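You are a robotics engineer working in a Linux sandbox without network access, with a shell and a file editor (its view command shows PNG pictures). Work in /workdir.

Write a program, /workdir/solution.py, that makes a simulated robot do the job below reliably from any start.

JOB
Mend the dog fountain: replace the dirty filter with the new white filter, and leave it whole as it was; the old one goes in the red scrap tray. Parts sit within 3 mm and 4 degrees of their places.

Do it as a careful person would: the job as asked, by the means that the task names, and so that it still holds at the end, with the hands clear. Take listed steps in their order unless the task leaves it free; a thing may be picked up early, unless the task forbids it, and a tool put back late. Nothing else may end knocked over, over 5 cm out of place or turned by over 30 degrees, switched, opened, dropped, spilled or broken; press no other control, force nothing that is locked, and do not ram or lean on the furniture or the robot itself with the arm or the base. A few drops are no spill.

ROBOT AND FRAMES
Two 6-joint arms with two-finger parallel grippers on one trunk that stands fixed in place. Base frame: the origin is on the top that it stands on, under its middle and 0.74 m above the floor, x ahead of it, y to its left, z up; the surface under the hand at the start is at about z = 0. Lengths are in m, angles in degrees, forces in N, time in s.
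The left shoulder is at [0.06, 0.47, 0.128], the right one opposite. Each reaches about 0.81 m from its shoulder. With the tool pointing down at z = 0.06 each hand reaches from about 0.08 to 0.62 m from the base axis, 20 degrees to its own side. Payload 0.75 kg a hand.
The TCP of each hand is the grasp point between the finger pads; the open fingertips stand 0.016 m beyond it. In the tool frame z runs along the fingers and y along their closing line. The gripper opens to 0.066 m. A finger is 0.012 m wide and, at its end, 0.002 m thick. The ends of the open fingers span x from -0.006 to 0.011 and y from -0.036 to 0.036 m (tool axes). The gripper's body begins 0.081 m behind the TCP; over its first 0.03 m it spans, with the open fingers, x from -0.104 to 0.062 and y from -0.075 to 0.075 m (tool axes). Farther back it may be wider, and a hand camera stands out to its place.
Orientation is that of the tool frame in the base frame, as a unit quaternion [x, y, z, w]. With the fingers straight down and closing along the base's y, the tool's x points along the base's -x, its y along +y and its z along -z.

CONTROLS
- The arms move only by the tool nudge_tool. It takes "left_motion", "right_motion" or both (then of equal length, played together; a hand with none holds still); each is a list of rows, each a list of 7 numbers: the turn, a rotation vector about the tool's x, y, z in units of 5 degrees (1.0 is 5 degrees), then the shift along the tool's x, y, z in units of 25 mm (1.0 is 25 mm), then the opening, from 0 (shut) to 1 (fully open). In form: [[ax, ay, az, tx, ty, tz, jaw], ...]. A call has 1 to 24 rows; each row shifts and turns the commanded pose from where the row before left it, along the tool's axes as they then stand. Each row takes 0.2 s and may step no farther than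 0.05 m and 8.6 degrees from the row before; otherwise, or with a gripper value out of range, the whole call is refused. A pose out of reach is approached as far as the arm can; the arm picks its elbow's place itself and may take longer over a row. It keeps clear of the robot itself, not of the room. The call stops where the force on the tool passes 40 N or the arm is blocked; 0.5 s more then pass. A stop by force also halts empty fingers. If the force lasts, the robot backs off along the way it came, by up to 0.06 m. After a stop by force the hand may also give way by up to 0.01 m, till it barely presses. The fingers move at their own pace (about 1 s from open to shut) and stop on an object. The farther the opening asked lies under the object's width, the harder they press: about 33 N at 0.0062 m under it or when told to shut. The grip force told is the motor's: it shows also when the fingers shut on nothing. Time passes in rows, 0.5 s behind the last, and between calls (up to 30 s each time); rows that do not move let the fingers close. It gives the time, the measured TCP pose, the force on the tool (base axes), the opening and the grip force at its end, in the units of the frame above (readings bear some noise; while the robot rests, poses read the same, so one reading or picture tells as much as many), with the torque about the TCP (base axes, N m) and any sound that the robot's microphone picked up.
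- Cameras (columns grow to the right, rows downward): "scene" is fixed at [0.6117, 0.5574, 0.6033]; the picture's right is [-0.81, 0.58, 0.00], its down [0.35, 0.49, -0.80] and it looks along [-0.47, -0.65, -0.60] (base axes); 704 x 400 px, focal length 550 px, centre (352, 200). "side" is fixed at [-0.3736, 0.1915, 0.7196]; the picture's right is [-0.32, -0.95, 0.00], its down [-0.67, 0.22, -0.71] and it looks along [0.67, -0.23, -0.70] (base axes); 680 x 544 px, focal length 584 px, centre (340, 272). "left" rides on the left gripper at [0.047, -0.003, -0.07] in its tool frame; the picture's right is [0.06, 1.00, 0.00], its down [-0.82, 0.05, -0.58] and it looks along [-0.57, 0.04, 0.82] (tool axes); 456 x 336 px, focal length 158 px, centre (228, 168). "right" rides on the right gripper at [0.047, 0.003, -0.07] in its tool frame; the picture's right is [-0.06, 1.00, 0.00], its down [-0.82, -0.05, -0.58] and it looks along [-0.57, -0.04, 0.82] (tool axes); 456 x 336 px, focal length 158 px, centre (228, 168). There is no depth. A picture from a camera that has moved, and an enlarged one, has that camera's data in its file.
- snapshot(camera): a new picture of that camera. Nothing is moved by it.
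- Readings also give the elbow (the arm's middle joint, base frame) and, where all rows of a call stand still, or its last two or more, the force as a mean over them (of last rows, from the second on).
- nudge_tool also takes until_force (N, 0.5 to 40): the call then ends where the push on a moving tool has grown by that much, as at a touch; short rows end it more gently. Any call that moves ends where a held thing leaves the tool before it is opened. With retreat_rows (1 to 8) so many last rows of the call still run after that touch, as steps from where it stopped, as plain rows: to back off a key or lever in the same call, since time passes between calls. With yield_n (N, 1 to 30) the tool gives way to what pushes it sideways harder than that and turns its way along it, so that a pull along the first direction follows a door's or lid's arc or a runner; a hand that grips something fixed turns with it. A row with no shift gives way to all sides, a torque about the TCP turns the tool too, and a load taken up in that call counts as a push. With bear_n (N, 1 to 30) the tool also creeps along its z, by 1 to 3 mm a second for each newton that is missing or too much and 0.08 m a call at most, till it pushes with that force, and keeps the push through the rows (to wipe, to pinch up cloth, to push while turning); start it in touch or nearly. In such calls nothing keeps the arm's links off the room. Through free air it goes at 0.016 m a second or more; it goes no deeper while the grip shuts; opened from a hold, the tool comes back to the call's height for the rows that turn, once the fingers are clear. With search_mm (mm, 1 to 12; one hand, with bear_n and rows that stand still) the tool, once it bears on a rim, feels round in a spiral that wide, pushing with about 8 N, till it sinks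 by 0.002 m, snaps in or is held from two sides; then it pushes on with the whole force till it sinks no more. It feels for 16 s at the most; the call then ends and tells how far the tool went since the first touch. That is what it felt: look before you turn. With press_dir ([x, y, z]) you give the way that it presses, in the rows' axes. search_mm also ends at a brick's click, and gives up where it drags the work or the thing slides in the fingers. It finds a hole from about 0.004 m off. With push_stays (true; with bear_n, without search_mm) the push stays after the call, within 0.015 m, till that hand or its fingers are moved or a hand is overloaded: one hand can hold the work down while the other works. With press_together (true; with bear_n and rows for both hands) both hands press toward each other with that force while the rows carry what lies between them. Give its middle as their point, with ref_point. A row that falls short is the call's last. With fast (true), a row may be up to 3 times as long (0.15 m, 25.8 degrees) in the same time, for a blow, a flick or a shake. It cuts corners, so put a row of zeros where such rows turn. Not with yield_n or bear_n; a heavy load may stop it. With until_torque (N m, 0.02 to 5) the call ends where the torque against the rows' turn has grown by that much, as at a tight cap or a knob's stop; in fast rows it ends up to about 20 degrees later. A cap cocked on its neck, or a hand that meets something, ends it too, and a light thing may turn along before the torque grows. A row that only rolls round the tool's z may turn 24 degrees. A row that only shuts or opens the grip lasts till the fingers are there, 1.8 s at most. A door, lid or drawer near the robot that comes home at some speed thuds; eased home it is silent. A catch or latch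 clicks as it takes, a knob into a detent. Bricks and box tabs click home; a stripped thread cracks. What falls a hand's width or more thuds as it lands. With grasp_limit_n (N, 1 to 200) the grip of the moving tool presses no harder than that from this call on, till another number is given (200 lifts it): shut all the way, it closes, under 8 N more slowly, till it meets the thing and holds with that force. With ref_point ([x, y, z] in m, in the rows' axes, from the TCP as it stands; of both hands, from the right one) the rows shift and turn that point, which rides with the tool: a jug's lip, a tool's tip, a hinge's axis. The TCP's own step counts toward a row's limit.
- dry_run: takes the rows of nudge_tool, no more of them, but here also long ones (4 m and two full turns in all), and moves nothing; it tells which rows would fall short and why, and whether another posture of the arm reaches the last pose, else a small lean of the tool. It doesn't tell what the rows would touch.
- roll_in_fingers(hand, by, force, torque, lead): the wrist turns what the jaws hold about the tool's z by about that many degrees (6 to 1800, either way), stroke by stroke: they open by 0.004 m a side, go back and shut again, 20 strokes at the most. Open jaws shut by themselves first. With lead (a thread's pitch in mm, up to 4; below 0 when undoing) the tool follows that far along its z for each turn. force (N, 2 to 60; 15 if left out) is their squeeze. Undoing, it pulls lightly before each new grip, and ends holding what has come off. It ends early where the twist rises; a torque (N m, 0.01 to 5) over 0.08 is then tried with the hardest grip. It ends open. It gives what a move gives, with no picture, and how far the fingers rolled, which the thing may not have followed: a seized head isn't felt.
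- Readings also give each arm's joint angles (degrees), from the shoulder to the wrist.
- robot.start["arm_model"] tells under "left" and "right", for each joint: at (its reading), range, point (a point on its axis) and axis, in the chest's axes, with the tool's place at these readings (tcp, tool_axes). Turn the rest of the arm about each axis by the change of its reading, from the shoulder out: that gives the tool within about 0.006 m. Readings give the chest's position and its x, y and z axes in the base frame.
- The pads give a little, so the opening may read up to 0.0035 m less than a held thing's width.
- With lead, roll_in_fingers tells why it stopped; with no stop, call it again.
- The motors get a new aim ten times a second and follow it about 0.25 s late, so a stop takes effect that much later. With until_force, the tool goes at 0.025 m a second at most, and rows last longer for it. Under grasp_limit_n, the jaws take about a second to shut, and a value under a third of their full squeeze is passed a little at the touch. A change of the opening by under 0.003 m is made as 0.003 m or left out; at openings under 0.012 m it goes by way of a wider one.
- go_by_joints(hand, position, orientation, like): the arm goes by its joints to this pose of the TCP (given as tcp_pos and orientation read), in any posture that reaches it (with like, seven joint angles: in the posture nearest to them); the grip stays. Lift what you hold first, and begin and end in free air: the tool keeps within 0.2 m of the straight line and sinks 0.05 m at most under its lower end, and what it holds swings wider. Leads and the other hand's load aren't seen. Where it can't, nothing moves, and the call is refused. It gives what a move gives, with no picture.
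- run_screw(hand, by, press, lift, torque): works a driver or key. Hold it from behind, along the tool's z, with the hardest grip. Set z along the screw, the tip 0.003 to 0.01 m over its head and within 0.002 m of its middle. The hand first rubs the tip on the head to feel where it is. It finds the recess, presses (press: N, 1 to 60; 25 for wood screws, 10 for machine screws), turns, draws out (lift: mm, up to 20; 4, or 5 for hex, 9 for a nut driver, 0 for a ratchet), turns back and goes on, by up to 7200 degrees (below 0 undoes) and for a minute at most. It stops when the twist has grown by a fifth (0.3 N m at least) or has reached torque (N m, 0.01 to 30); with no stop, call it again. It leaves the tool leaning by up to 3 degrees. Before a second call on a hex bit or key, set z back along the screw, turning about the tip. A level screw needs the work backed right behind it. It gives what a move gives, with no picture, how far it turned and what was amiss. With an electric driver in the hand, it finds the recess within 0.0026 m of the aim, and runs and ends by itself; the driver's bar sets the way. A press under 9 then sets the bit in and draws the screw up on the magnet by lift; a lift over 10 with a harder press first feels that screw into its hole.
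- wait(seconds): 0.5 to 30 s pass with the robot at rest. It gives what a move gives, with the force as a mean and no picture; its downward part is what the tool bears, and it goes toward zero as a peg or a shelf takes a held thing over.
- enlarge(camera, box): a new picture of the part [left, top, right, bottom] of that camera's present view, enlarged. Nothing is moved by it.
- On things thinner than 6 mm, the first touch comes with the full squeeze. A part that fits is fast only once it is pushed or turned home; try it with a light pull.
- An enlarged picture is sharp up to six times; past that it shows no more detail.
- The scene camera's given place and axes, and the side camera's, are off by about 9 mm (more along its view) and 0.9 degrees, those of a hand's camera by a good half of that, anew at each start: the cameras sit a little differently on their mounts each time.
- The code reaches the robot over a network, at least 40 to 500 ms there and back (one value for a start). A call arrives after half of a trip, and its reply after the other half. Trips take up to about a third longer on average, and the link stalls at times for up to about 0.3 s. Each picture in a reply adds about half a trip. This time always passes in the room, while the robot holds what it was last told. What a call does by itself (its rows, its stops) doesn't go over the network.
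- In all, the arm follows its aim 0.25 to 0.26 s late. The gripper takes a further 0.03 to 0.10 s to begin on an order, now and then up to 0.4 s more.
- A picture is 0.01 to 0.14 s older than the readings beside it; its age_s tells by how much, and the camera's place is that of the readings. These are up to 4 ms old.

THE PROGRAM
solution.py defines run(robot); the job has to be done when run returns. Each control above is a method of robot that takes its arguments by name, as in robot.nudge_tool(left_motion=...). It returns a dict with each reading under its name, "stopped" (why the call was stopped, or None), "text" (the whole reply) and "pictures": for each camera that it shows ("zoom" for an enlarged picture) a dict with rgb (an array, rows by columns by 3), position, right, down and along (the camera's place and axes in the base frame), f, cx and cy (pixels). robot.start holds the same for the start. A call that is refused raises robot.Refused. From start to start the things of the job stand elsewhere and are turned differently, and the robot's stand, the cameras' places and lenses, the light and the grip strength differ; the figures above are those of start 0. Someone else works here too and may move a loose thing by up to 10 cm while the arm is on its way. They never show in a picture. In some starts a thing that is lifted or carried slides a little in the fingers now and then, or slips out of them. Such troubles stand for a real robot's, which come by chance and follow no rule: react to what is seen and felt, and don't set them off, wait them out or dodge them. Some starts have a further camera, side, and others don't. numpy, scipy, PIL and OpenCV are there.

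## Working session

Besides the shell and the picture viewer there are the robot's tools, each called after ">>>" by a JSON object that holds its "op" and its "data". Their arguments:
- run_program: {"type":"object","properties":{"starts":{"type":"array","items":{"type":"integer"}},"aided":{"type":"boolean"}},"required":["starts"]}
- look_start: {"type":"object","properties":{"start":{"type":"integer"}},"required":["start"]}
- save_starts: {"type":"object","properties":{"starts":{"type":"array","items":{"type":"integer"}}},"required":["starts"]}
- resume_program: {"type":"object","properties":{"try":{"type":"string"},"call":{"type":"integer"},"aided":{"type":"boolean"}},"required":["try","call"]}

Start 0 reads:
t: 0.0
left_tcp_pos: [0.3311, 0.1231, 0.2618]
left_orientation: [0.003, 1.0, 0.009, -0.007]
left_contact_force: [-0.9, -0.7, 0.1]
left_ft_torque: [0.01, -0.01, -0.01]
left_grip_width: 0.066
left_finger_force: 0.0
left_joint angles: [52.0, 18.7, 0.0, 58.2, 0.0, 104.5, 51.6]
left_elbow: [0.1541, 0.3499, 0.393]
right_tcp_pos: [0.2979, -0.1903, 0.2633]
right_orientation: [-0.003, 1.0, -0.007, -0.006]
right_contact_force: [0.6, 0.2, -0.2]
right_ft_torque: [0.01, 0.01, 0.0]
right_grip_width: 0.066
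right_finger_force: 0.0
right_joint angles: [49.6, 2.7, 0.0, 80.0, 0.0, 98.4, 49.2]
right_elbow: [0.108, -0.414, 0.4248]
chest position: [0.0, 0.0001, 0.1279]
chest axes: [[1.0, 0.0, 0.0], [0.0, 1.0, 0.0], [0.0, 0.0, 1.0]]
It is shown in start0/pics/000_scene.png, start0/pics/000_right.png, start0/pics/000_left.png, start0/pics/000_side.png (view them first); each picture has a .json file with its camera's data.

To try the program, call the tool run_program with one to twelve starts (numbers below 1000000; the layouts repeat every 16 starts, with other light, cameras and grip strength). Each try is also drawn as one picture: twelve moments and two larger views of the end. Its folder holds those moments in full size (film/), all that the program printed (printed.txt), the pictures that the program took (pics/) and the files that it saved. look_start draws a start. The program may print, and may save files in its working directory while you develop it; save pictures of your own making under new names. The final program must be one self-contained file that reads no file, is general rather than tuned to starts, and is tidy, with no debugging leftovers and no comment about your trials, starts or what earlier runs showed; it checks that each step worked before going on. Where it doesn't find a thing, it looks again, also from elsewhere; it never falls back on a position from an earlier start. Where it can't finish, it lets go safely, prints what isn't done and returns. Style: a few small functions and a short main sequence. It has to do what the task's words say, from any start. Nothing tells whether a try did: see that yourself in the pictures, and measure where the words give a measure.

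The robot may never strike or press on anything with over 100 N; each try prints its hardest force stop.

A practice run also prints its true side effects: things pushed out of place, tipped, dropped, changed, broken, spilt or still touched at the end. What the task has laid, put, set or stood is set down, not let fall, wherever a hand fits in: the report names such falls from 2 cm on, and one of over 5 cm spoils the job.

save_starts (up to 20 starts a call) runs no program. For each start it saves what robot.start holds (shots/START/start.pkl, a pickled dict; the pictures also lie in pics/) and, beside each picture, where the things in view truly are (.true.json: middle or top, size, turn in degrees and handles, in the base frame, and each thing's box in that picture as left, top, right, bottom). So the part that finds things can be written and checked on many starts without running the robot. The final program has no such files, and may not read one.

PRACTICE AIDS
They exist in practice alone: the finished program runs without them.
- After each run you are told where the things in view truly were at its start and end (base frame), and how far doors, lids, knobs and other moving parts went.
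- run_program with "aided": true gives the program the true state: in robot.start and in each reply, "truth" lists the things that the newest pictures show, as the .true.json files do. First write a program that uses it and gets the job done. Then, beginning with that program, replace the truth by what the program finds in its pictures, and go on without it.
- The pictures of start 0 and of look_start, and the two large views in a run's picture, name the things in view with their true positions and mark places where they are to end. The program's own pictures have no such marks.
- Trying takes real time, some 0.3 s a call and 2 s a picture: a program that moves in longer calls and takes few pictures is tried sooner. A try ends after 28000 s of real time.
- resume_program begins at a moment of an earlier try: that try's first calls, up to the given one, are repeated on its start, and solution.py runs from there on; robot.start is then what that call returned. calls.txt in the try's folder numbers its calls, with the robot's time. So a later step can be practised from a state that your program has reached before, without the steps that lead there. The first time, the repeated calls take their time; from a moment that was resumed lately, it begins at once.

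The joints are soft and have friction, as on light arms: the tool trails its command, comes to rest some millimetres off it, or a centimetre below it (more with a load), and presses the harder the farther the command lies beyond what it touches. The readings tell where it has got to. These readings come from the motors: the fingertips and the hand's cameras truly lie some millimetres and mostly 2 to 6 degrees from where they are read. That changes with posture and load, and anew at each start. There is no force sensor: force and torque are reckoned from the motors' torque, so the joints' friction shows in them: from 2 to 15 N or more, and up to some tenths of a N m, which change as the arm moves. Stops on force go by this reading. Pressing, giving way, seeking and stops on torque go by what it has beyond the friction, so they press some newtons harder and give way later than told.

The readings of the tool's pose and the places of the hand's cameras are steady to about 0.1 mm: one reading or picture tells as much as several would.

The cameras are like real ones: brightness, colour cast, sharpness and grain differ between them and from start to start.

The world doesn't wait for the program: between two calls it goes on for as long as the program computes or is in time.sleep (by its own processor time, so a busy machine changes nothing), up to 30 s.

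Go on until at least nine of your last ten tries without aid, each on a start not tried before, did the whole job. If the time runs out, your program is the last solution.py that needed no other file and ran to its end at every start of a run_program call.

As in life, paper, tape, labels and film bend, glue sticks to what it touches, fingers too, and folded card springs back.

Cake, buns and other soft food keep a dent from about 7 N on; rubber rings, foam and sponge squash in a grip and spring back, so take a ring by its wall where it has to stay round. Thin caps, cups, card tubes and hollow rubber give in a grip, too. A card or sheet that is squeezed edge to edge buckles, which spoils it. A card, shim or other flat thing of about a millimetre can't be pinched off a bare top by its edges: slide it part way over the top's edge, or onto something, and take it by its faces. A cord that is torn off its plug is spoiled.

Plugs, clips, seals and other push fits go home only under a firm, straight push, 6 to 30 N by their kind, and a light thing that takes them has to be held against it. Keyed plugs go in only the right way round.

```bash
cd /workdir; ls -laR . | head -50; cat start0/pics/*.json; nproc; free -g
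```

```text
.:
total 16
drwxr-xr-x  4 agent agent 4096 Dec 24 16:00 .
drwxr-xr-x 22 root  root  4096 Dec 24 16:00 ..
drwxr-xr-x  2 agent agent 4096 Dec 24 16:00 pics
drwxr-xr-x  3 agent agent 4096 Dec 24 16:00 start0

./pics:
total 8
drwxr-xr-x 2 agent agent 4096 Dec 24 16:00 .
drwxr-xr-x 4 agent agent 4096 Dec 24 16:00 ..

./start0:
total 12
drwxr-xr-x 3 agent agent 4096 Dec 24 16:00 .
drwxr-xr-x 4 agent agent 4096 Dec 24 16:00 ..
drwxr-xr-x 2 agent agent 4096 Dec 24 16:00 pics

./start0/pics:
total 1600
drwxr-xr-x 2 agent agent   4096 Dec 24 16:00 .
drwxr-xr-x 3 agent agent   4096 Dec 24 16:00 ..
-rw-r--r-- 1 agent agent    197 Jan  1  1970 000_left.json
-rw-r--r-- 1 agent agent 260226 Jan  1  1970 000_left.png
-rw-r--r-- 1 agent agent    201 Jan  1  1970 000_right.json
-rw-r--r-- 1 agent agent 209114 Jan  1  1970 000_right.png
-rw-r--r-- 1 agent agent    195 Jan  1  1970 000_scene.json
-rw-r--r-- 1 agent agent 506117 Jan  1  1970 000_scene.png
-rw-r--r-- 1 agent agent    199 Jan  1  1970 000_side.json
-rw-r--r-- 1 agent agent 629709 Jan  1  1970 000_side.png
{"position": [0.2851, 0.1188, 0.3317], "right": [-0.054, 0.9984, 0.0184], "down": [0.8239, 0.0341, 0.5657], "along": [0.5641, 0.0457, -0.8244], "f": 158.2, "cx": 228.0, "cy": 168.0, "age_s": 0.027}{"position": [0.2514, -0.1874, 0.3348], "right": [0.0526, 0.9985, -0.0153], "down": [0.8233, -0.0347, 0.5666], "along": [0.5652, -0.0424, -0.8239], "f": 158.2, "cx": 228.0, "cy": 168.0, "age_s": 0.035}{"position": [0.6117, 0.5574, 0.6033], "right": [-0.8133, 0.5819, 0.0], "down": [0.3497, 0.4888, -0.7993], "along": [-0.4651, -0.65, -0.601], "f": 549.5, "cx": 352.0, "cy": 200.0, "age_s": 0.034}{"position": [-0.3736, 0.1915, 0.7196], "right": [-0.3197, -0.9475, 0.0], "down": [-0.6663, 0.2248, -0.711], "along": [0.6736, -0.2273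, -0.7032], "f": 584.1, "cx": 340.0, "cy": 272.0, "age_s": 0.045}2
               total        used        free      shared  buff/cache   available
Mem:               3           0           3           0           0           3
Swap:              0           0           0
```

View /workdir/start0/pics/000_scene.png

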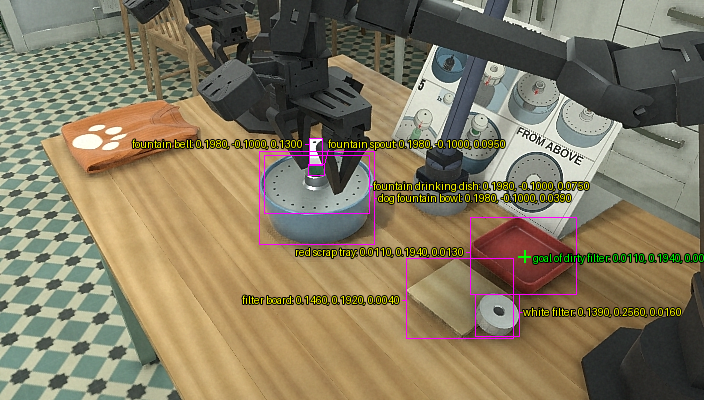

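View /workdir/start0/pics/000_side.png

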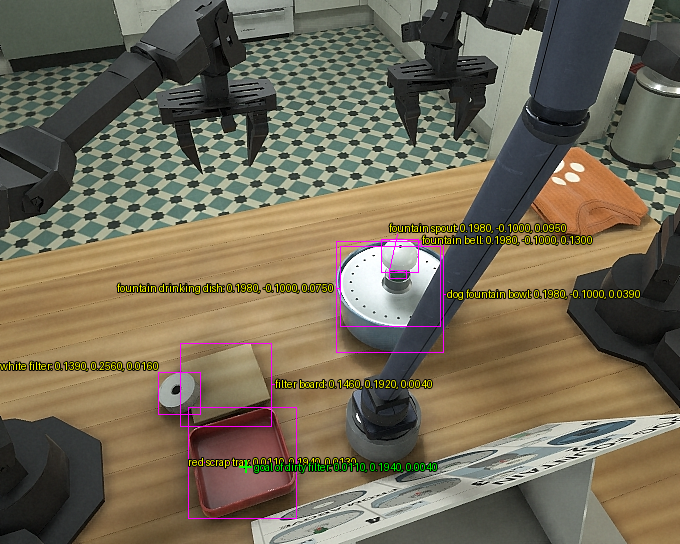

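View /workdir/start0/pics/000_left.png

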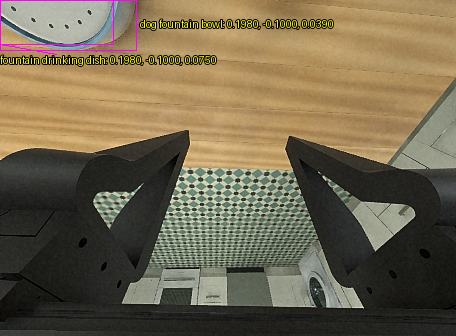

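View /workdir/start0/pics/000_right.png

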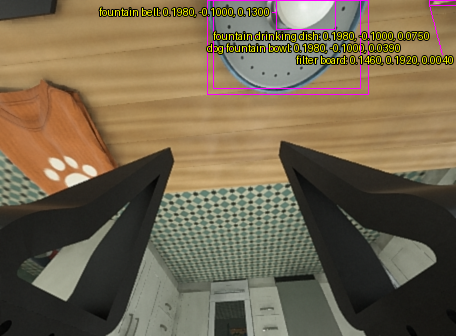

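>>> {"op": "save_starts", "data": {"starts": [0,1,2,3,4,5,6,7,8,9,10,11,12,13,14,15]}}

```text
shots/0: start.pkl, pics/000_scene.true.json, pics/000_right.true.json, pics/000_left.true.json, pics/000_side.true.json
shots/1: start.pkl, pics/000_scene.true.json, pics/000_right.true.json, pics/000_left.true.json, pics/000_side.true.json
shots/2: start.pkl, pics/000_scene.true.json, pics/000_right.true.json, pics/000_left.true.json, pics/000_side.true.json
shots/3: start.pkl, pics/000_scene.true.json, pics/000_right.true.json, pics/000_left.true.json, pics/000_side.true.json
shots/4: start.pkl, pics/000_scene.true.json, pics/000_right.true.json, pics/000_left.true.json, pics/000_side.true.json
shots/5: start.pkl, pics/000_scene.true.json, pics/000_right.true.json, pics/000_left.true.json, pics/000_side.true.json
shots/6: start.pkl, pics/000_scene.true.json, pics/000_right.true.json, pics/000_left.true.json, pics/000_side.true.json
shots/7: start.pkl, pics/000_scene.true.json, pics/000_right.true.json, pics/000_left.true.json, pics/000_side.true.json
shots/8: start.pkl, pics/000_scene.true.json, pics/000_right.true.json, pics/000_left.true.json, pics/000_side.true.json
shots/9: start.pkl, pics/000_scene.true.json, pics/000_right.true.json, pics/000_left.true.json, pics/000_side.true.json
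shots/10: start.pkl, pics/000_scene.true.json, pics/000_right.true.json, pics/000_left.true.json, pics/000_side.true.json
shots/11: start.pkl, pics/000_scene.true.json, pics/000_right.true.json, pics/000_left.true.json, pics/000_side.true.json
shots/12: start.pkl, pics/000_scene.true.json, pics/000_right.true.json, pics/000_left.true.json, pics/000_side.true.json
shots/13: start.pkl, pics/000_scene.true.json, pics/000_right.true.json, pics/000_left.true.json, pics/000_side.true.json
shots/14: start.pkl, pics/000_scene.true.json, pics/000_right.true.json, pics/000_left.true.json, pics/000_side.true.json
shots/15: start.pkl, pics/000_scene.true.json, pics/000_right.true.json, pics/000_left.true.json, pics/000_side.true.json
```

```bash
cd /workdir; ls -R shots | head -40; cat shots/0/pics/*scene.true.json; python3 -c "
import pickle
d=pickle.load(open('shots/0/start.pkl','rb'))
for k,v in d.items():
    if k!='pictures': print(k,':',v)
"
```

```text
shots:
0
1
10
11
12
13
14
15
2
3
4
5
6
7
8
9

shots/0:
pics
start.pkl

shots/0/pics:
000_left.json
000_left.png
000_left.true.json
000_right.json
000_right.png
000_right.true.json
000_scene.json
000_scene.png
000_scene.true.json
000_side.json
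000_side.png
000_side.true.json

shots/1:
pics
start.pkl

{"time_s": 0.0, "things": [{"name": "dog fountain bowl", "centre": [0.198, -0.1, 0.039], "size": [0.192, 0.192, 0.078], "yaw": 129.0, "tilt": 0, "foot_top_z": [0.0, 0.078], "box": [259, 151, 374, 244]}, {"name": "white filter", "centre": [0.139, 0.256, 0.016], "size": [0.054, 0.054, 0.02], "yaw": -132.0, "tilt": 14, "foot_top_z": [-0.003, 0.035], "box": [475, 294, 519, 336]}, {"name": "fountain drinking dish", "centre": [0.198, -0.1, 0.075], "size": [0.178, 0.178, 0.026], "yaw": 129.0, "tilt": 0, "foot_top_z": [0.062, 0.088], "box": [264, 155, 369, 213]}, {"name": "fountain spout", "centre": [0.198, -0.1, 0.095], "size": [0.026, 0.026, 0.067], "yaw": 129.0, "tilt": 0, "foot_top_z": [0.062, 0.129], "box": [308, 164, 324, 175]}, {"name": "fountain bell", "centre": [0.198, -0.1, 0.13], "size": [0.054, 0.054, 0.026], "yaw": 129.0, "tilt": 0, "foot_top_z": [0.118, 0.143], "box": [309, 138, 322, 165]}, {"name": "scrap tray", "top": [0.011, 0.194, 0.004], "size": [0.114, 0.114], "yaw": 91.0}, {"name": "filter board", "centre": [0.146, 0.192, 0.004], "size": [0.11, 0.11, 0.008], "yaw": 93.0, "tilt": 0, "foot_top_z": [0.0, 0.008], "box": [406, 258, 513, 338]}, {"name": "red scrap tray", "centre": [0.011, 0.194, 0.013], "size": [0.12, 0.12, 0.025], "yaw": 91.0, "tilt": 0, "foot_top_z": [0.0, 0.025], "box": [470, 217, 576, 294]}]}stopped : None
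text : t: 0.0
left_tcp_pos: [0.3311, 0.1231, 0.2618]
left_orientation: [0.003, 1.0, 0.009, -0.007]
left_contact_force: [-0.9, -0.7, 0.1]
left_ft_torque: [0.01, -0.01, -0.01]
left_grip_width: 0.066
left_finger_force: 0.0
left_joint angles: [52.0, 18.7, 0.0, 58.2, 0.0, 104.5, 51.6]
left_elbow: [0.1541, 0.3499, 0.393]
right_tcp_pos: [0.2979, -0.1903, 0.2633]
right_orientation: [-0.003, 1.0, -0.007, -0.006]
right_contact_force: [0.6, 0.2, -0.2]
right_ft_torque: [0.01, 0.01, 0.0]
right_grip_width: 0.066
right_finger_force: 0.0
right_joint angles: [49.6, 2.7, 0.0, 80.0, 0.0, 98.4, 49.2]
right_elbow: [0.108, -0.414, 0.4248]
chest position: [0.0, 0.0001, 0.1279]
chest axes: [[1.0, 0.0, 0.0], [0.0, 1.0, 0.0], [0.0, 0.0, 1.0]]
t : 0.0
left_tcp_pos : [0.3311, 0.1231, 0.2618]
left_orientation : [0.003, 1.0, 0.009, -0.007]
left_contact_force : [-0.9, -0.7, 0.1]
left_ft_torque : [0.01, -0.01, -0.01]
left_grip_width : 0.066
left_finger_force : 0.0
left_joint angles : [52.0, 18.7, 0.0, 58.2, 0.0, 104.5, 51.6]
left_elbow : [0.1541, 0.3499, 0.393]
right_tcp_pos : [0.2979, -0.1903, 0.2633]
right_orientation : [-0.003, 1.0, -0.007, -0.006]
right_contact_force : [0.6, 0.2, -0.2]
right_ft_torque : [0.01, 0.01, 0.0]
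right_grip_width : 0.066
right_finger_force : 0.0
right_joint angles : [49.6, 2.7, 0.0, 80.0, 0.0, 98.4, 49.2]
right_elbow : [0.108, -0.414, 0.4248]
chest position : [0.0, 0.0001, 0.1279]
chest axes : [[1.0, 0.0, 0.0], [0.0, 1.0, 0.0], [0.0, 0.0, 1.0]]
arm_model : {'left': {'at': [52.0, 18.67, 0.0, 58.15, 0.02, 104.48, 51.6], 'range': [[-175.0, 175.0], [-104.0, 70.0], [0.0, 0.0], [2.0, 178.0], [-175.0, 175.0], [-105.0, 126.0], [-175.0, 175.0]], 'point': [[0.06, 0.47, -0.048], [0.06, 0.47, 0.0], [0.06, 0.47, 0.0], [0.1539, 0.3499, 0.2652], [0.2738, 0.1964, 0.3108], [0.3337, 0.1197, 0.3336], [0.3322, 0.1216, 0.2288]], 'axis': [[0.0, 0.0, -1.0], [0.788, 0.6157, 0.0], [0.0, 0.0, 0.0], [0.788, 0.6157, 0.0], [-0.5995, 0.7672, -0.2279], [0.788, 0.6157, -0.0003], [0.0142, -0.0177, 0.9997]], 'slides': [False, False, False, False, False, False, False], 'tcp': [0.331, 0.1232, 0.1339], 'tool_axes': [[-0.9999, 0.0061, 0.0135], [0.0064, 0.9998, 0.0177], [-0.0134, 0.0177, -0.9998]]}, 'right': {'at': [49.64, 2.68, 0.0, 80.04, 0.01, 98.4, 49.22], 'range': [[-175.0, 175.0], [-104.0, 70.0], [0.0, 0.0], [2.0, 178.0], [-175.0, 175.0], [-105.0, 126.0], [-175.0, 175.0]], 'point': [[0.06, -0.47, -0.048], [0.06, -0.47, 0.0], [0.06, -0.47, 0.0], [0.1076, -0.414, 0.2969], [0.2361, -0.2628, 0.3223], [0.3003, -0.1872, 0.335], [0.299, -0.1888, 0.2302]], 'axis': [[0.0, 0.0, 1.0], [-0.762, 0.6476, 0.0], [0.0, 0.0, 0.0], [-0.762, 0.6476, 0.0], [0.6423, 0.7559, 0.1268], [-0.762, 0.6476, 0.0002], [-0.0127, -0.0147, -0.9998]], 'slides': [False, False, False, False, False, False, False], 'tcp': [0.2978, -0.1902, 0.1353], 'tool_axes': [[-0.9999, -0.0065, 0.012], [-0.0067, 0.9999, -0.0146], [-0.0119, -0.0147, -0.9998]]}}
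```

```bash
cd /workdir; python3 -c "
import json,glob,pickle
import numpy as np
for s in range(16):
    seen={}
    for f in glob.glob(f'shots/{s}/pics/*.true.json'):
        for t in json.load(open(f))['things']:
            seen[t['name']]=t
    d=pickle.load(open(f'shots/{s}/start.pkl','rb'))
    print('---',s,list(d['pictures']),d['left_tcp_pos'],d['right_tcp_pos'],d['chest position'],d['arm_model']['left']['point'][1],d['pictures']['scene']['position'])
    for n,t in seen.items():
        print('  ',n,t.get('centre',t.get('top')),t['size'],t['yaw'],t.get('tilt'),t.get('foot_top_z'))
"
python3 -c "
from PIL import Image
for k in range(2):
  W=Image.new('RGB',(704*2,400*4))
  for i in range(8):
    W.paste(Image.open(f'/workdir/shots/{k*8+i}/pics/000_scene.png'),((i%2)*704,(i//2)*400))
  W.save(f'/tmp/sc{k}.png')
"
```

```text
--- 0 ['scene', 'right', 'left', 'side'] [0.3311, 0.1231, 0.2618] [0.2979, -0.1903, 0.2633] [0.0, 0.0001, 0.1279] [0.06, 0.47, 0.0] [0.6117 0.5574 0.6033]
   dog fountain bowl [0.198, -0.1, 0.039] [0.192, 0.192, 0.078] 129.0 0 [0.0, 0.078]
   white filter [0.139, 0.256, 0.016] [0.054, 0.054, 0.02] -132.0 14 [-0.003, 0.035]
   fountain drinking dish [0.198, -0.1, 0.075] [0.178, 0.178, 0.026] 129.0 0 [0.062, 0.088]
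   fountain spout [0.198, -0.1, 0.095] [0.026, 0.026, 0.067] 129.0 0 [0.062, 0.129]
   fountain bell [0.198, -0.1, 0.13] [0.054, 0.054, 0.026] 129.0 0 [0.118, 0.143]
   scrap tray [0.011, 0.194, 0.004] [0.114, 0.114] 91.0 None None
   filter board [0.146, 0.192, 0.004] [0.11, 0.11, 0.008] 93.0 0 [0.0, 0.008]
   red scrap tray [0.011, 0.194, 0.013] [0.12, 0.12, 0.025] 91.0 0 [0.0, 0.025]
--- 1 ['scene', 'right', 'left', 'side'] [0.325, 0.1385, 0.2622] [0.3298, -0.1248, 0.2618] [0.0, -0.0001, 0.1281] [0.06, 0.47, 0.0] [-0.2917  0.4979  0.6299]
   dog fountain bowl [0.175, -0.066, 0.039] [0.192, 0.192, 0.078] 90.0 0 [0.0, 0.078]
   white filter [0.179, 0.208, 0.018] [0.054, 0.054, 0.02] 152.0 0 [0.008, 0.028]
   fountain drinking dish [0.175, -0.066, 0.075] [0.178, 0.178, 0.026] 90.0 0 [0.062, 0.088]
   fountain spout [0.175, -0.066, 0.095] [0.026, 0.026, 0.067] 90.0 0 [0.062, 0.129]
   fountain bell [0.175, -0.066, 0.13] [0.054, 0.054, 0.026] 90.0 0 [0.118, 0.143]
   scrap tray [0.01, 0.187, 0.004] [0.114, 0.114] 87.0 None None
   filter board [0.159, 0.185, 0.004] [0.11, 0.11, 0.008] 69.0 0 [0.0, 0.008]
   red scrap tray [0.01, 0.187, 0.013] [0.12, 0.12, 0.025] 87.0 0 [0.0, 0.025]
--- 2 ['scene', 'right', 'left', 'side'] [0.3965, 0.469, 0.288] [0.314, -0.3675, 0.2951] [-0.0001, -0.0001, 0.1278] [0.06, 0.47, 0.0] [0.2642 0.6208 0.8983]
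   dog fountain bowl [0.273, -0.113, 0.039] [0.192, 0.192, 0.078] -61.0 0 [0.0, 0.078]
   white filter [0.334, -0.356, 0.017] [0.054, 0.054, 0.02] -50.0 16 [-0.001, 0.034]
   fountain drinking dish [0.273, -0.113, 0.075] [0.178, 0.178, 0.026] -61.0 0 [0.062, 0.088]
   fountain spout [0.273, -0.113, 0.095] [0.026, 0.026, 0.067] -61.0 0 [0.062, 0.129]
   fountain bell [0.273, -0.113, 0.13] [0.054, 0.054, 0.026] -61.0 0 [0.118, 0.143]
   scrap tray [0.479, -0.222, 0.004] [0.114, 0.114] -49.0 None None
   filter board [0.378, -0.315, 0.004] [0.11, 0.11, 0.008] -45.0 0 [0.0, 0.008]
   red scrap tray [0.479, -0.222, 0.013] [0.12, 0.12, 0.025] -49.0 0 [0.0, 0.025]
--- 3 ['scene', 'right', 'left', 'side'] [0.3201, 0.1511, 0.2626] [0.3389, -0.096, 0.2613] [0.0, -0.0001, 0.1279] [0.06, 0.47, 0.0] [ 0.6651 -0.4687  0.6041]
   dog fountain bowl [0.218, -0.053, 0.039] [0.192, 0.192, 0.078] 64.0 0 [0.0, 0.078]
   white filter [0.137, 0.161, 0.018] [0.054, 0.054, 0.02] 113.0 0 [0.008, 0.028]
   fountain drinking dish [0.218, -0.053, 0.075] [0.178, 0.178, 0.026] 64.0 0 [0.062, 0.088]
   fountain spout [0.218, -0.053, 0.095] [0.026, 0.026, 0.067] 64.0 0 [0.062, 0.129]
   fountain bell [0.218, -0.053, 0.13] [0.054, 0.054, 0.026] 64.0 0 [0.118, 0.143]
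   scrap tray [0.013, 0.205, 0.004] [0.114, 0.114] 84.0 None None
   filter board [0.156, 0.194, 0.004] [0.11, 0.11, 0.008] 96.0 0 [0.0, 0.008]
   red scrap tray [0.013, 0.205, 0.013] [0.12, 0.12, 0.025] 84.0 0 [0.0, 0.025]
--- 4 ['scene', 'right', 'left', 'side'] [0.3001, 0.4697, 0.3171] [0.3265, -0.4845, 0.3222] [-0.0, 0.0, 0.128] [0.06, 0.47, 0.0] [-0.8156  0.1649  0.917 ]
   dog fountain bowl [0.182, -0.162, 0.039] [0.192, 0.192, 0.078] -1.0 0 [0.0, 0.078]
   white filter [0.373, -0.334, 0.018] [0.054, 0.054, 0.02] 175.0 0 [0.008, 0.028]
   fountain drinking dish [0.182, -0.162, 0.075] [0.178, 0.178, 0.026] -1.0 0 [0.062, 0.088]
   fountain spout [0.182, -0.162, 0.095] [0.026, 0.026, 0.067] -1.0 0 [0.062, 0.129]
   fountain bell [0.182, -0.162, 0.13] [0.054, 0.054, 0.026] -1.0 0 [0.118, 0.143]
   scrap tray [0.461, -0.194, 0.004] [0.114, 0.114] -49.0 None None
   filter board [0.363, -0.302, 0.004] [0.11, 0.11, 0.008] -41.0 0 [0.0, 0.008]
--- 5 ['scene', 'right', 'left', 'side'] [0.2806, 0.0706, 0.2985] [0.3316, -0.254, 0.2639] [0.0002, -0.0001, 0.1279] [0.06, 0.47, 0.0] [0.8727 0.9774 1.1423]
   dog fountain bowl [0.194, -0.089, 0.039] [0.192, 0.192, 0.078] 120.0 0 [0.0, 0.078]
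   white filter [0.147, 0.155, 0.018] [0.054, 0.054, 0.02] -143.0 0 [0.008, 0.028]
   fountain drinking dish [0.194, -0.089, 0.075] [0.178, 0.178, 0.026] 120.0 0 [0.062, 0.088]
   fountain spout [0.194, -0.089, 0.095] [0.026, 0.026, 0.067] 120.0 0 [0.062, 0.129]
   fountain bell [0.194, -0.089, 0.13] [0.054, 0.054, 0.026] 120.0 0 [0.118, 0.143]
   scrap tray [0.019, 0.17, 0.004] [0.114, 0.114] 92.0 None None
   filter board [0.155, 0.19, 0.004] [0.11, 0.11, 0.008] 90.0 0 [0.0, 0.008]Traceback (most recent call last):
  File "<string>", line 12, in <module>
    print('  ',n,t.get('centre',t.get('top')),t['size'],t['yaw'],t.get('tilt'),t.get('foot_top_z'))
                                              ~^^^^^^^^
KeyError: 'size'
```

View /tmp/sc0.png

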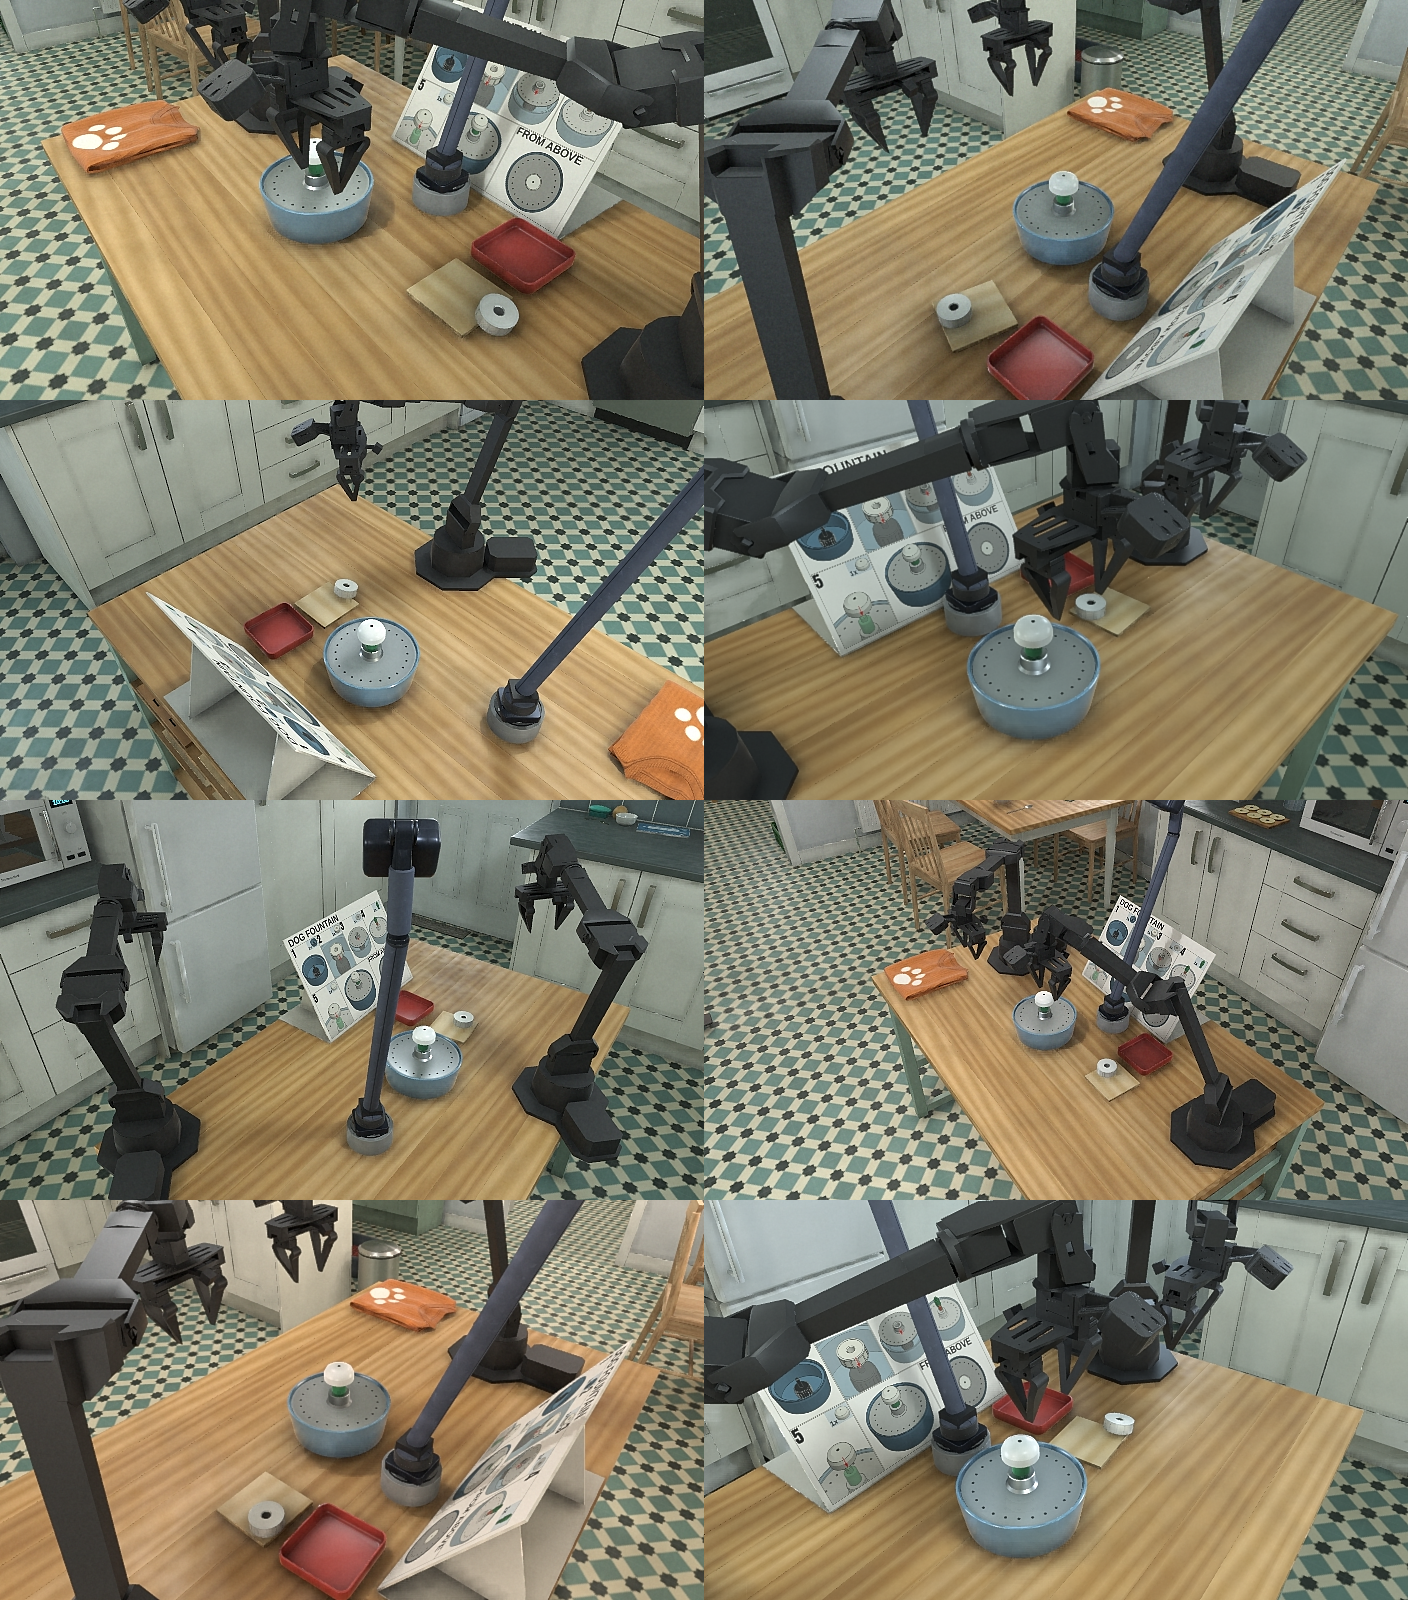

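View /tmp/sc1.png

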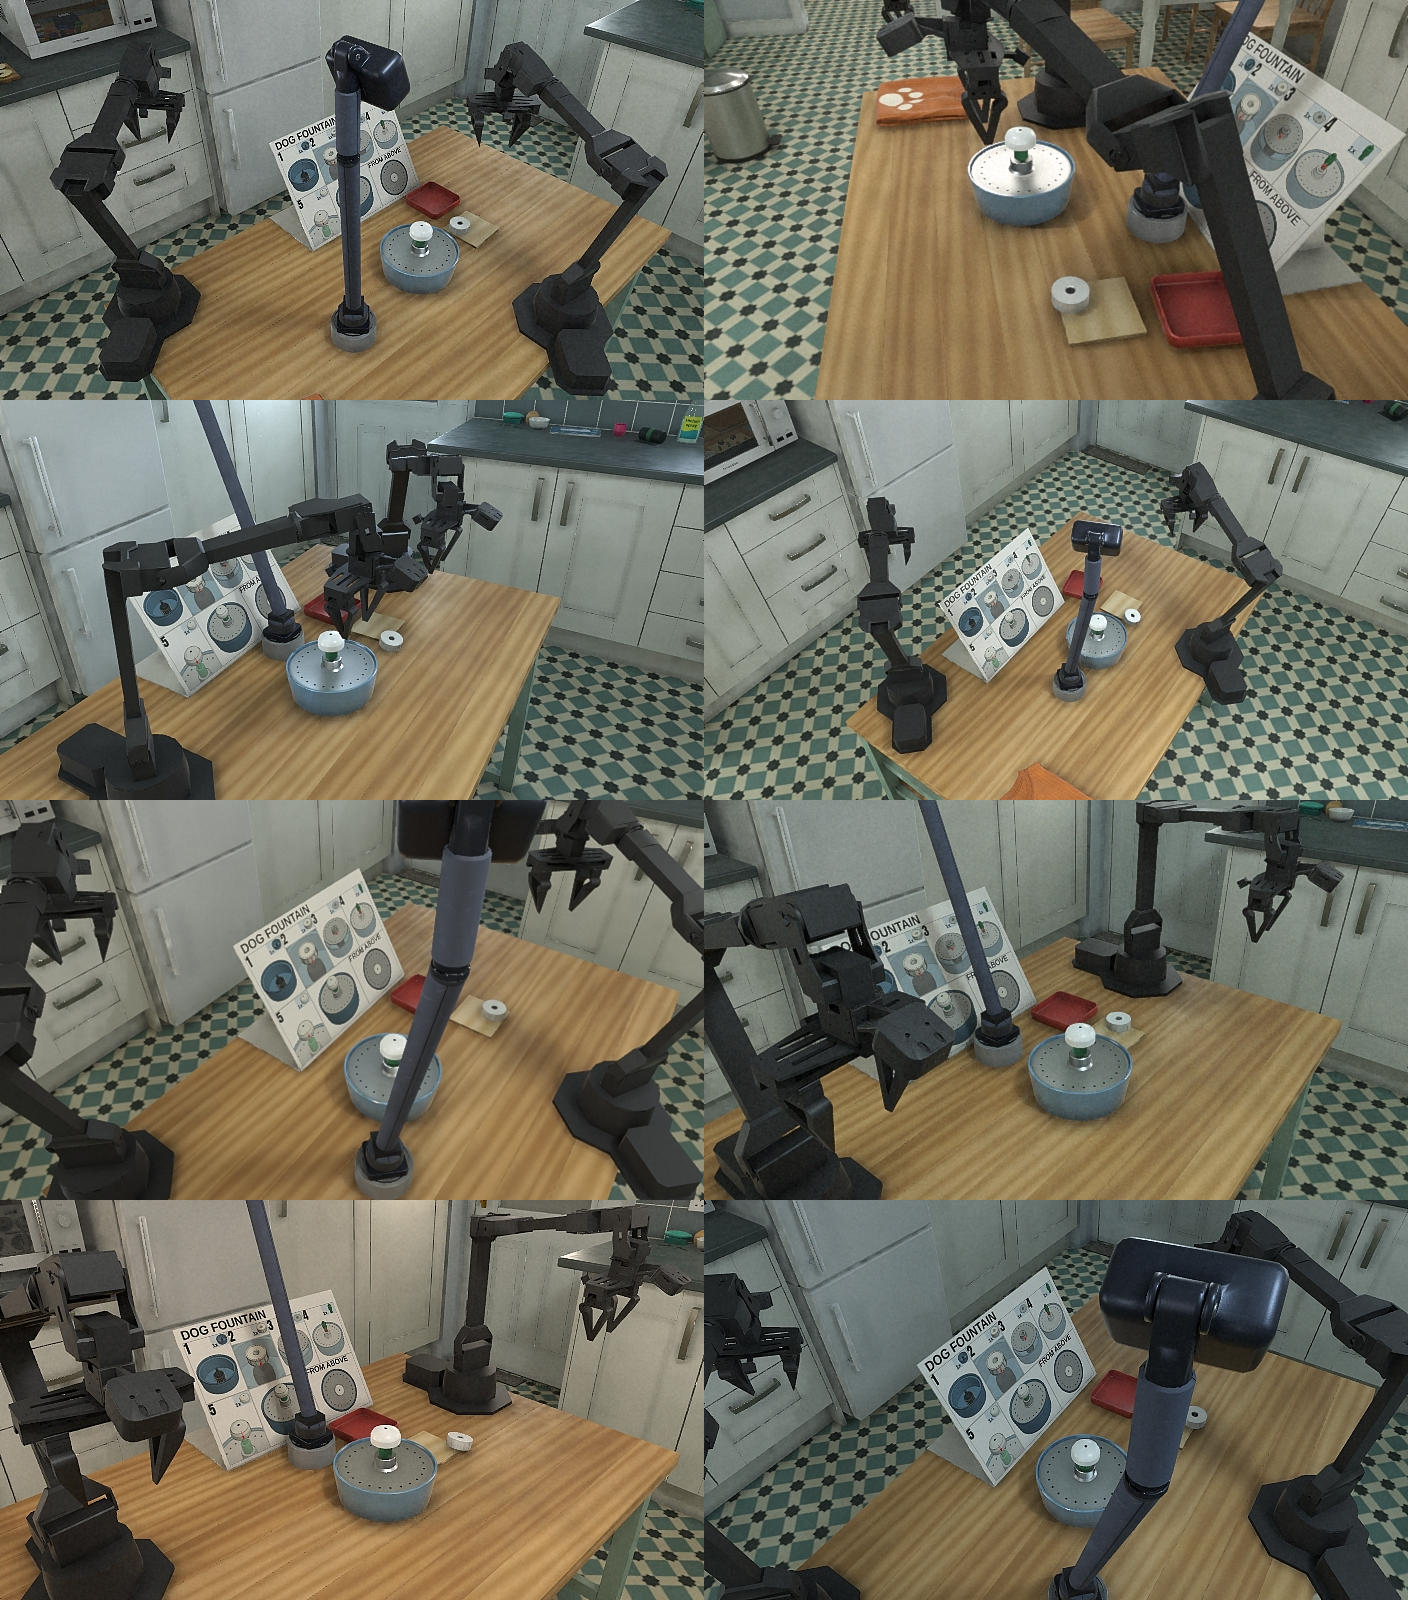

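```bash
cd /workdir; python3 -c "
import json,glob,pickle
import numpy as np
for s in range(16):
    seen={}
    for f in glob.glob(f'shots/{s}/pics/*.true.json'):
        for t in json.load(open(f))['things']:
            seen[t['name']]=t
    d=pickle.load(open(f'shots/{s}/start.pkl','rb'))
    print('---',s,list(d['pictures']),d['left_tcp_pos'],d['right_tcp_pos'],d['pictures']['scene']['position'],d['pictures']['scene']['f'])
    for n,t in seen.items():
        if n in('fountain drinking dish','fountain spout','fountain bell','scrap tray'): continue
        print('  ',n,t.get('centre',t.get('top')),t.get('yaw'),t.get('tilt'), t if 'size' not in t else '')
"
cat > solution.py <<'E'
def run(robot):
    r=robot.enlarge(camera='scene',box=[215,55,415,285])
    r=robot.enlarge(camera='scene',box=[225,110,325,230])
    r=robot.enlarge(camera='scene',box=[300,75,400,195])
    r=robot.enlarge(camera='scene',box=[270,160,370,270])
    r=robot.enlarge(camera='scene',box=[335,220,455,330])
    print(r['text'])
E
```

```text
--- 0 ['scene', 'right', 'left', 'side'] [0.3311, 0.1231, 0.2618] [0.2979, -0.1903, 0.2633] [0.6117 0.5574 0.6033] 549.5
   dog fountain bowl [0.198, -0.1, 0.039] 129.0 0 
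   white filter [0.139, 0.256, 0.016] -132.0 14 
   filter board [0.146, 0.192, 0.004] 93.0 0 
   red scrap tray [0.011, 0.194, 0.013] 91.0 0 
--- 1 ['scene', 'right', 'left', 'side'] [0.325, 0.1385, 0.2622] [0.3298, -0.1248, 0.2618] [-0.2917  0.4979  0.6299] 479.4
   dog fountain bowl [0.175, -0.066, 0.039] 90.0 0 
   white filter [0.179, 0.208, 0.018] 152.0 0 
   filter board [0.159, 0.185, 0.004] 69.0 0 
   red scrap tray [0.01, 0.187, 0.013] 87.0 0 
--- 2 ['scene', 'right', 'left', 'side'] [0.3965, 0.469, 0.288] [0.314, -0.3675, 0.2951] [0.2642 0.6208 0.8983] 549.5
   dog fountain bowl [0.273, -0.113, 0.039] -61.0 0 
   white filter [0.334, -0.356, 0.017] -50.0 16 
   filter board [0.378, -0.315, 0.004] -45.0 0 
   red scrap tray [0.479, -0.222, 0.013] -49.0 0 
--- 3 ['scene', 'right', 'left', 'side'] [0.3201, 0.1511, 0.2626] [0.3389, -0.096, 0.2613] [ 0.6651 -0.4687  0.6041] 549.5
   dog fountain bowl [0.218, -0.053, 0.039] 64.0 0 
   white filter [0.137, 0.161, 0.018] 113.0 0 
   filter board [0.156, 0.194, 0.004] 96.0 0 
   red scrap tray [0.013, 0.205, 0.013] 84.0 0 
--- 4 ['scene', 'right', 'left', 'side'] [0.3001, 0.4697, 0.3171] [0.3265, -0.4845, 0.3222] [-0.8156  0.1649  0.917 ] 549.5
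   dog fountain bowl [0.182, -0.162, 0.039] -1.0 0 
   white filter [0.373, -0.334, 0.018] 175.0 0 
   filter board [0.363, -0.302, 0.004] -41.0 0 
--- 5 ['scene', 'right', 'left', 'side'] [0.2806, 0.0706, 0.2985] [0.3316, -0.254, 0.2639] [0.8727 0.9774 1.1423] 549.5
   dog fountain bowl [0.194, -0.089, 0.039] 120.0 0 
   white filter [0.147, 0.155, 0.018] -143.0 0 
   filter board [0.155, 0.19, 0.004] 90.0 0 
   orange t-shirt [0.38, -0.561, 0.011] None None {'name': 'orange t-shirt', 'centre': [0.38, -0.561, 0.011], 'corners': [[0.491, -0.463, 0.01], [0.267, -0.456, 0.009], [0.268, -0.662, 0.007], [0.489, -0.655, 0.014]], 'top_z': 0.032, 'own_corners': [[0.26, -0.585, 0.013], [0.262, -0.52, 0.009], [0.348, -0.491, 0.009], [0.347, -0.634, 0.011]], 'lies_open': 0.27, 'neck': [0.255, -0.564, 0.008], 'box': [0, 129, 11, 142]}
   red scrap tray [0.019, 0.17, 0.013] 92.0 0 
--- 6 ['scene', 'right', 'left', 'side'] [0.32, 0.151, 0.2627] [0.3305, -0.1232, 0.2621] [-0.2752  0.5239  0.6289] 487.3
   dog fountain bowl [0.189, -0.042, 0.039] 81.0 0 
   white filter [0.126, 0.213, 0.018] 17.0 0 
   filter board [0.155, 0.19, 0.004] 90.0 0 
   red scrap tray [0.013, 0.189, 0.013] 94.0 0 
--- 7 ['scene', 'right', 'left', 'side'] [0.3095, 0.1717, 0.2626] [0.27, -0.101, 0.2859] [ 0.5763 -0.5011  0.6062] 549.5
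   dog fountain bowl [0.172, -0.044, 0.039] 96.0 0 
   white filter [0.179, 0.227, 0.017] 50.0 15 
   filter board [0.153, 0.164, 0.004] 94.0 0 
   red scrap tray [0.014, 0.18, 0.013] 92.0 0 
--- 8 ['scene', 'right', 'left', 'side'] [0.3002, 0.469, 0.3242] [0.2813, -0.3112, 0.3399] [-0.7817 -0.0381  0.9741] 549.5
   dog fountain bowl [0.21, -0.153, 0.039] -74.0 0 
   white filter [0.362, -0.274, 0.018] -80.0 0 
   filter board [0.366, -0.307, 0.004] -42.0 0 
   red scrap tray [0.481, -0.212, 0.013] -45.0 0 
--- 9 ['scene', 'right', 'left', 'side'] [0.2842, 0.0484, 0.2615] [0.3875, -0.3292, 0.2632] [0.3307 0.6666 0.5881] 531.9
   dog fountain bowl [0.213, -0.129, 0.039] 61.0 0 
   white filter [0.19, 0.147, 0.018] -82.0 0 
   filter board [0.153, 0.171, 0.004] 88.0 0 
   orange t-shirt [0.38, -0.561, 0.011] None None {'name': 'orange t-shirt', 'centre': [0.38, -0.561, 0.011], 'corners': [[0.491, -0.463, 0.01], [0.267, -0.456, 0.009], [0.268, -0.662, 0.007], [0.489, -0.655, 0.014]], 'top_z': 0.032, 'own_corners': [[0.26, -0.585, 0.013], [0.262, -0.52, 0.009], [0.348, -0.491, 0.009], [0.347, -0.634, 0.011]], 'lies_open': 0.27, 'neck': [0.255, -0.564, 0.008]}
   red scrap tray [0.014, 0.206, 0.013] 84.0 0 
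--- 10 ['scene', 'right', 'left', 'side'] [0.3344, 0.1135, 0.2622] [0.3028, -0.1821, 0.2628] [ 0.6762 -0.8733  0.7472] 549.5
   dog fountain bowl [0.184, -0.079, 0.039] 77.0 0 
   white filter [0.222, 0.131, 0.015] -171.0 13 
   filter board [0.155, 0.19, 0.004] 90.0 0 
   red scrap tray [0.014, 0.206, 0.013] 85.0 0 
--- 11 ['scene', 'right', 'left', 'side'] [0.3006, 0.4702, 0.3242] [0.2662, -0.3887, 0.3581] [-0.9554  0.2245  1.3974] 549.5
   dog fountain bowl [0.14, -0.114, 0.039] -61.0 0 
   white filter [0.239, -0.261, 0.017] -147.0 16 
   filter board [0.308, -0.244, 0.004] -45.0 0 
   dog fountain leaflet [0.276, 0.164, 0.133] -45.0 0 
--- 12 ['scene', 'right', 'left', 'side'] [0.3002, 0.4686, 0.324] [0.3186, -0.3974, 0.3296] [-0.4668  0.1194  0.81  ] 508.0
   dog fountain bowl [0.187, -0.057, 0.039] -57.0 0 
   white filter [0.37, -0.347, 0.018] -12.0 0 
   filter board [0.371, -0.314, 0.004] -46.0 0 
   red scrap tray [0.455, -0.195, 0.013] -51.0 0 
--- 13 ['scene', 'right', 'left', 'side'] [0.3899, 0.3452, 0.2632] [0.3006, -0.4698, 0.3244] [ 0.6706 -0.6622  0.659 ] 549.5
   dog fountain bowl [0.207, 0.005, 0.039] 102.0 0 
   white filter [0.147, 0.232, 0.018] -8.0 0 
   orange t-shirt [0.38, -0.561, 0.011] None None {'name': 'orange t-shirt', 'centre': [0.38, -0.561, 0.011], 'corners': [[0.491, -0.463, 0.01], [0.267, -0.456, 0.009], [0.268, -0.662, 0.007], [0.489, -0.655, 0.014]], 'top_z': 0.032, 'own_corners': [[0.26, -0.585, 0.013], [0.262, -0.52, 0.009], [0.348, -0.491, 0.009], [0.347, -0.634, 0.011]], 'lies_open': 0.27, 'neck': [0.255, -0.564, 0.008]}
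   filter board [0.155, 0.19, 0.004] 90.0 0 
--- 14 ['scene', 'right', 'left', 'side'] [0.3892, 0.3943, 0.2852] [0.3003, -0.4705, 0.3241] [ 0.7739 -0.605   0.6308] 549.5
   dog fountain bowl [0.195, 0.017, 0.039] 96.0 0 
   white filter [0.194, 0.252, 0.017] 119.0 15 
   orange t-shirt [0.38, -0.561, 0.011] None None {'name': 'orange t-shirt', 'centre': [0.38, -0.561, 0.011], 'corners': [[0.491, -0.463, 0.01], [0.267, -0.456, 0.009], [0.268, -0.662, 0.007], [0.489, -0.655, 0.014]], 'top_z': 0.032, 'own_corners': [[0.26, -0.585, 0.013], [0.262, -0.52, 0.009], [0.348, -0.491, 0.009], [0.347, -0.634, 0.011]], 'lies_open': 0.27, 'neck': [0.255, -0.564, 0.008]}
   filter board [0.155, 0.19, 0.004] 90.0 0 
--- 15 ['scene', 'right', 'left', 'side'] [0.3951, 0.4713, 0.2564] [0.3921, -0.3786, 0.2633] [-0.3694  0.1139  0.8697] 504.5
   dog fountain bowl [0.229, -0.068, 0.039] -57.0 0 
   white filter [0.365, -0.363, 0.018] 134.0 0 
   filter board [0.367, -0.302, 0.004] -42.0 0 
   red scrap tray [0.481, -0.224, 0.013] -43.0 0 
```

>>> {"op": "run_program", "data": {"starts": [12]}}

```text
start 12: the program ran to its end; ended at 1 s after 5 calls; force stops 0; side effects: none; picture: runs/002_start12/film.png
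truly, at the start (base frame, m): dog fountain bowl middle [0.187, -0.057, 0.039], turned -57.0 degrees; white filter middle [0.37, -0.347, 0.018], turned -12.0 degrees; fountain drinking dish middle [0.187, -0.057, 0.075], turned -57.0 degrees; fountain spout middle [0.187, -0.057, 0.095], turned -57.0 degrees; fountain bell middle [0.187, -0.057, 0.13], turned -57.0 degrees; filter board middle [0.371, -0.314, 0.004], turned -46.0 degrees; red scrap tray middle [0.455, -0.195, 0.013], turned -51.0 degrees
truly, at the end (base frame, m): dog fountain bowl middle [0.187, -0.057, 0.039], turned -57.0 degrees; white filter middle [0.37, -0.347, 0.018], turned -12.0 degrees; fountain drinking dish middle [0.187, -0.057, 0.075], turned -57.0 degrees; fountain spout middle [0.187, -0.057, 0.095], turned -57.0 degrees; fountain bell middle [0.187, -0.057, 0.13], turned -57.0 degrees; filter board middle [0.371, -0.314, 0.004], turned -46.0 degrees; red scrap tray middle [0.455, -0.195, 0.013], turned -51.0 degrees
3.64 times; it has an f, cx and cy of its own
```

```bash
cd /workdir; ls -R runs; cat runs/002_start12/calls.txt; cat runs/002_start12/pics/001*.json; python3 -c "
from PIL import Image
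import glob
fs=sorted(glob.glob('runs/002_start12/pics/*zoom*.png'))
print([(f,Image.open(f).size) for f in fs])
"
```

```text
runs:
002_start12

runs/002_start12:
calls.txt
film
film.png
pics
printed.txt
solution.py

runs/002_start12/film:
00_0s.png
01_0s.png
02_0s.png
03_0s.png
04_0s.png
05_0s.png
06_1s.png
07_1s.png
08_1s.png
09_1s.png
10_1s.png
11_1s.png

runs/002_start12/pics:
000_left.json
000_left.png
000_right.json
000_right.png
000_scene.json
000_scene.png
000_side.json
000_side.png
001_zoom.json
001_zoom.png
002_zoom.json
002_zoom.png
003_zoom.json
003_zoom.png
004_zoom.json
004_zoom.png
005_zoom.json
005_zoom.png
1 0.1 s enlarge
2 0.3 s enlarge
3 0.5 s enlarge
4 0.7 s enlarge
5 0.9 s enlarge
{"position": [-0.4668, 0.1194, 0.81], "right": [-0.1623, -0.9867, 0.0], "down": [-0.641, 0.1054, -0.7602], "along": [0.7502, -0.1234, -0.6496], "f": 883.4, "cx": 416.3, "cy": 252.2, "age_s": 0.097}[('runs/002_start12/pics/001_zoom.png', (704, 400)), ('runs/002_start12/pics/002_zoom.png', (704, 400)), ('runs/002_start12/pics/003_zoom.png', (704, 400)), ('runs/002_start12/pics/004_zoom.png', (704, 400)), ('runs/002_start12/pics/005_zoom.png', (704, 400))]
```

```bash
cd /workdir; python3 -c "
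from PIL import Image
import glob
fs=sorted(glob.glob('runs/002_start12/pics/*zoom*.png'))
W=Image.new('RGB',(1408,1200))
for i,f in enumerate(fs): W.paste(Image.open(f),((i%2)*704,(i//2)*400))
W.save('/tmp/a.png')
"
```

```text
(no output)
```

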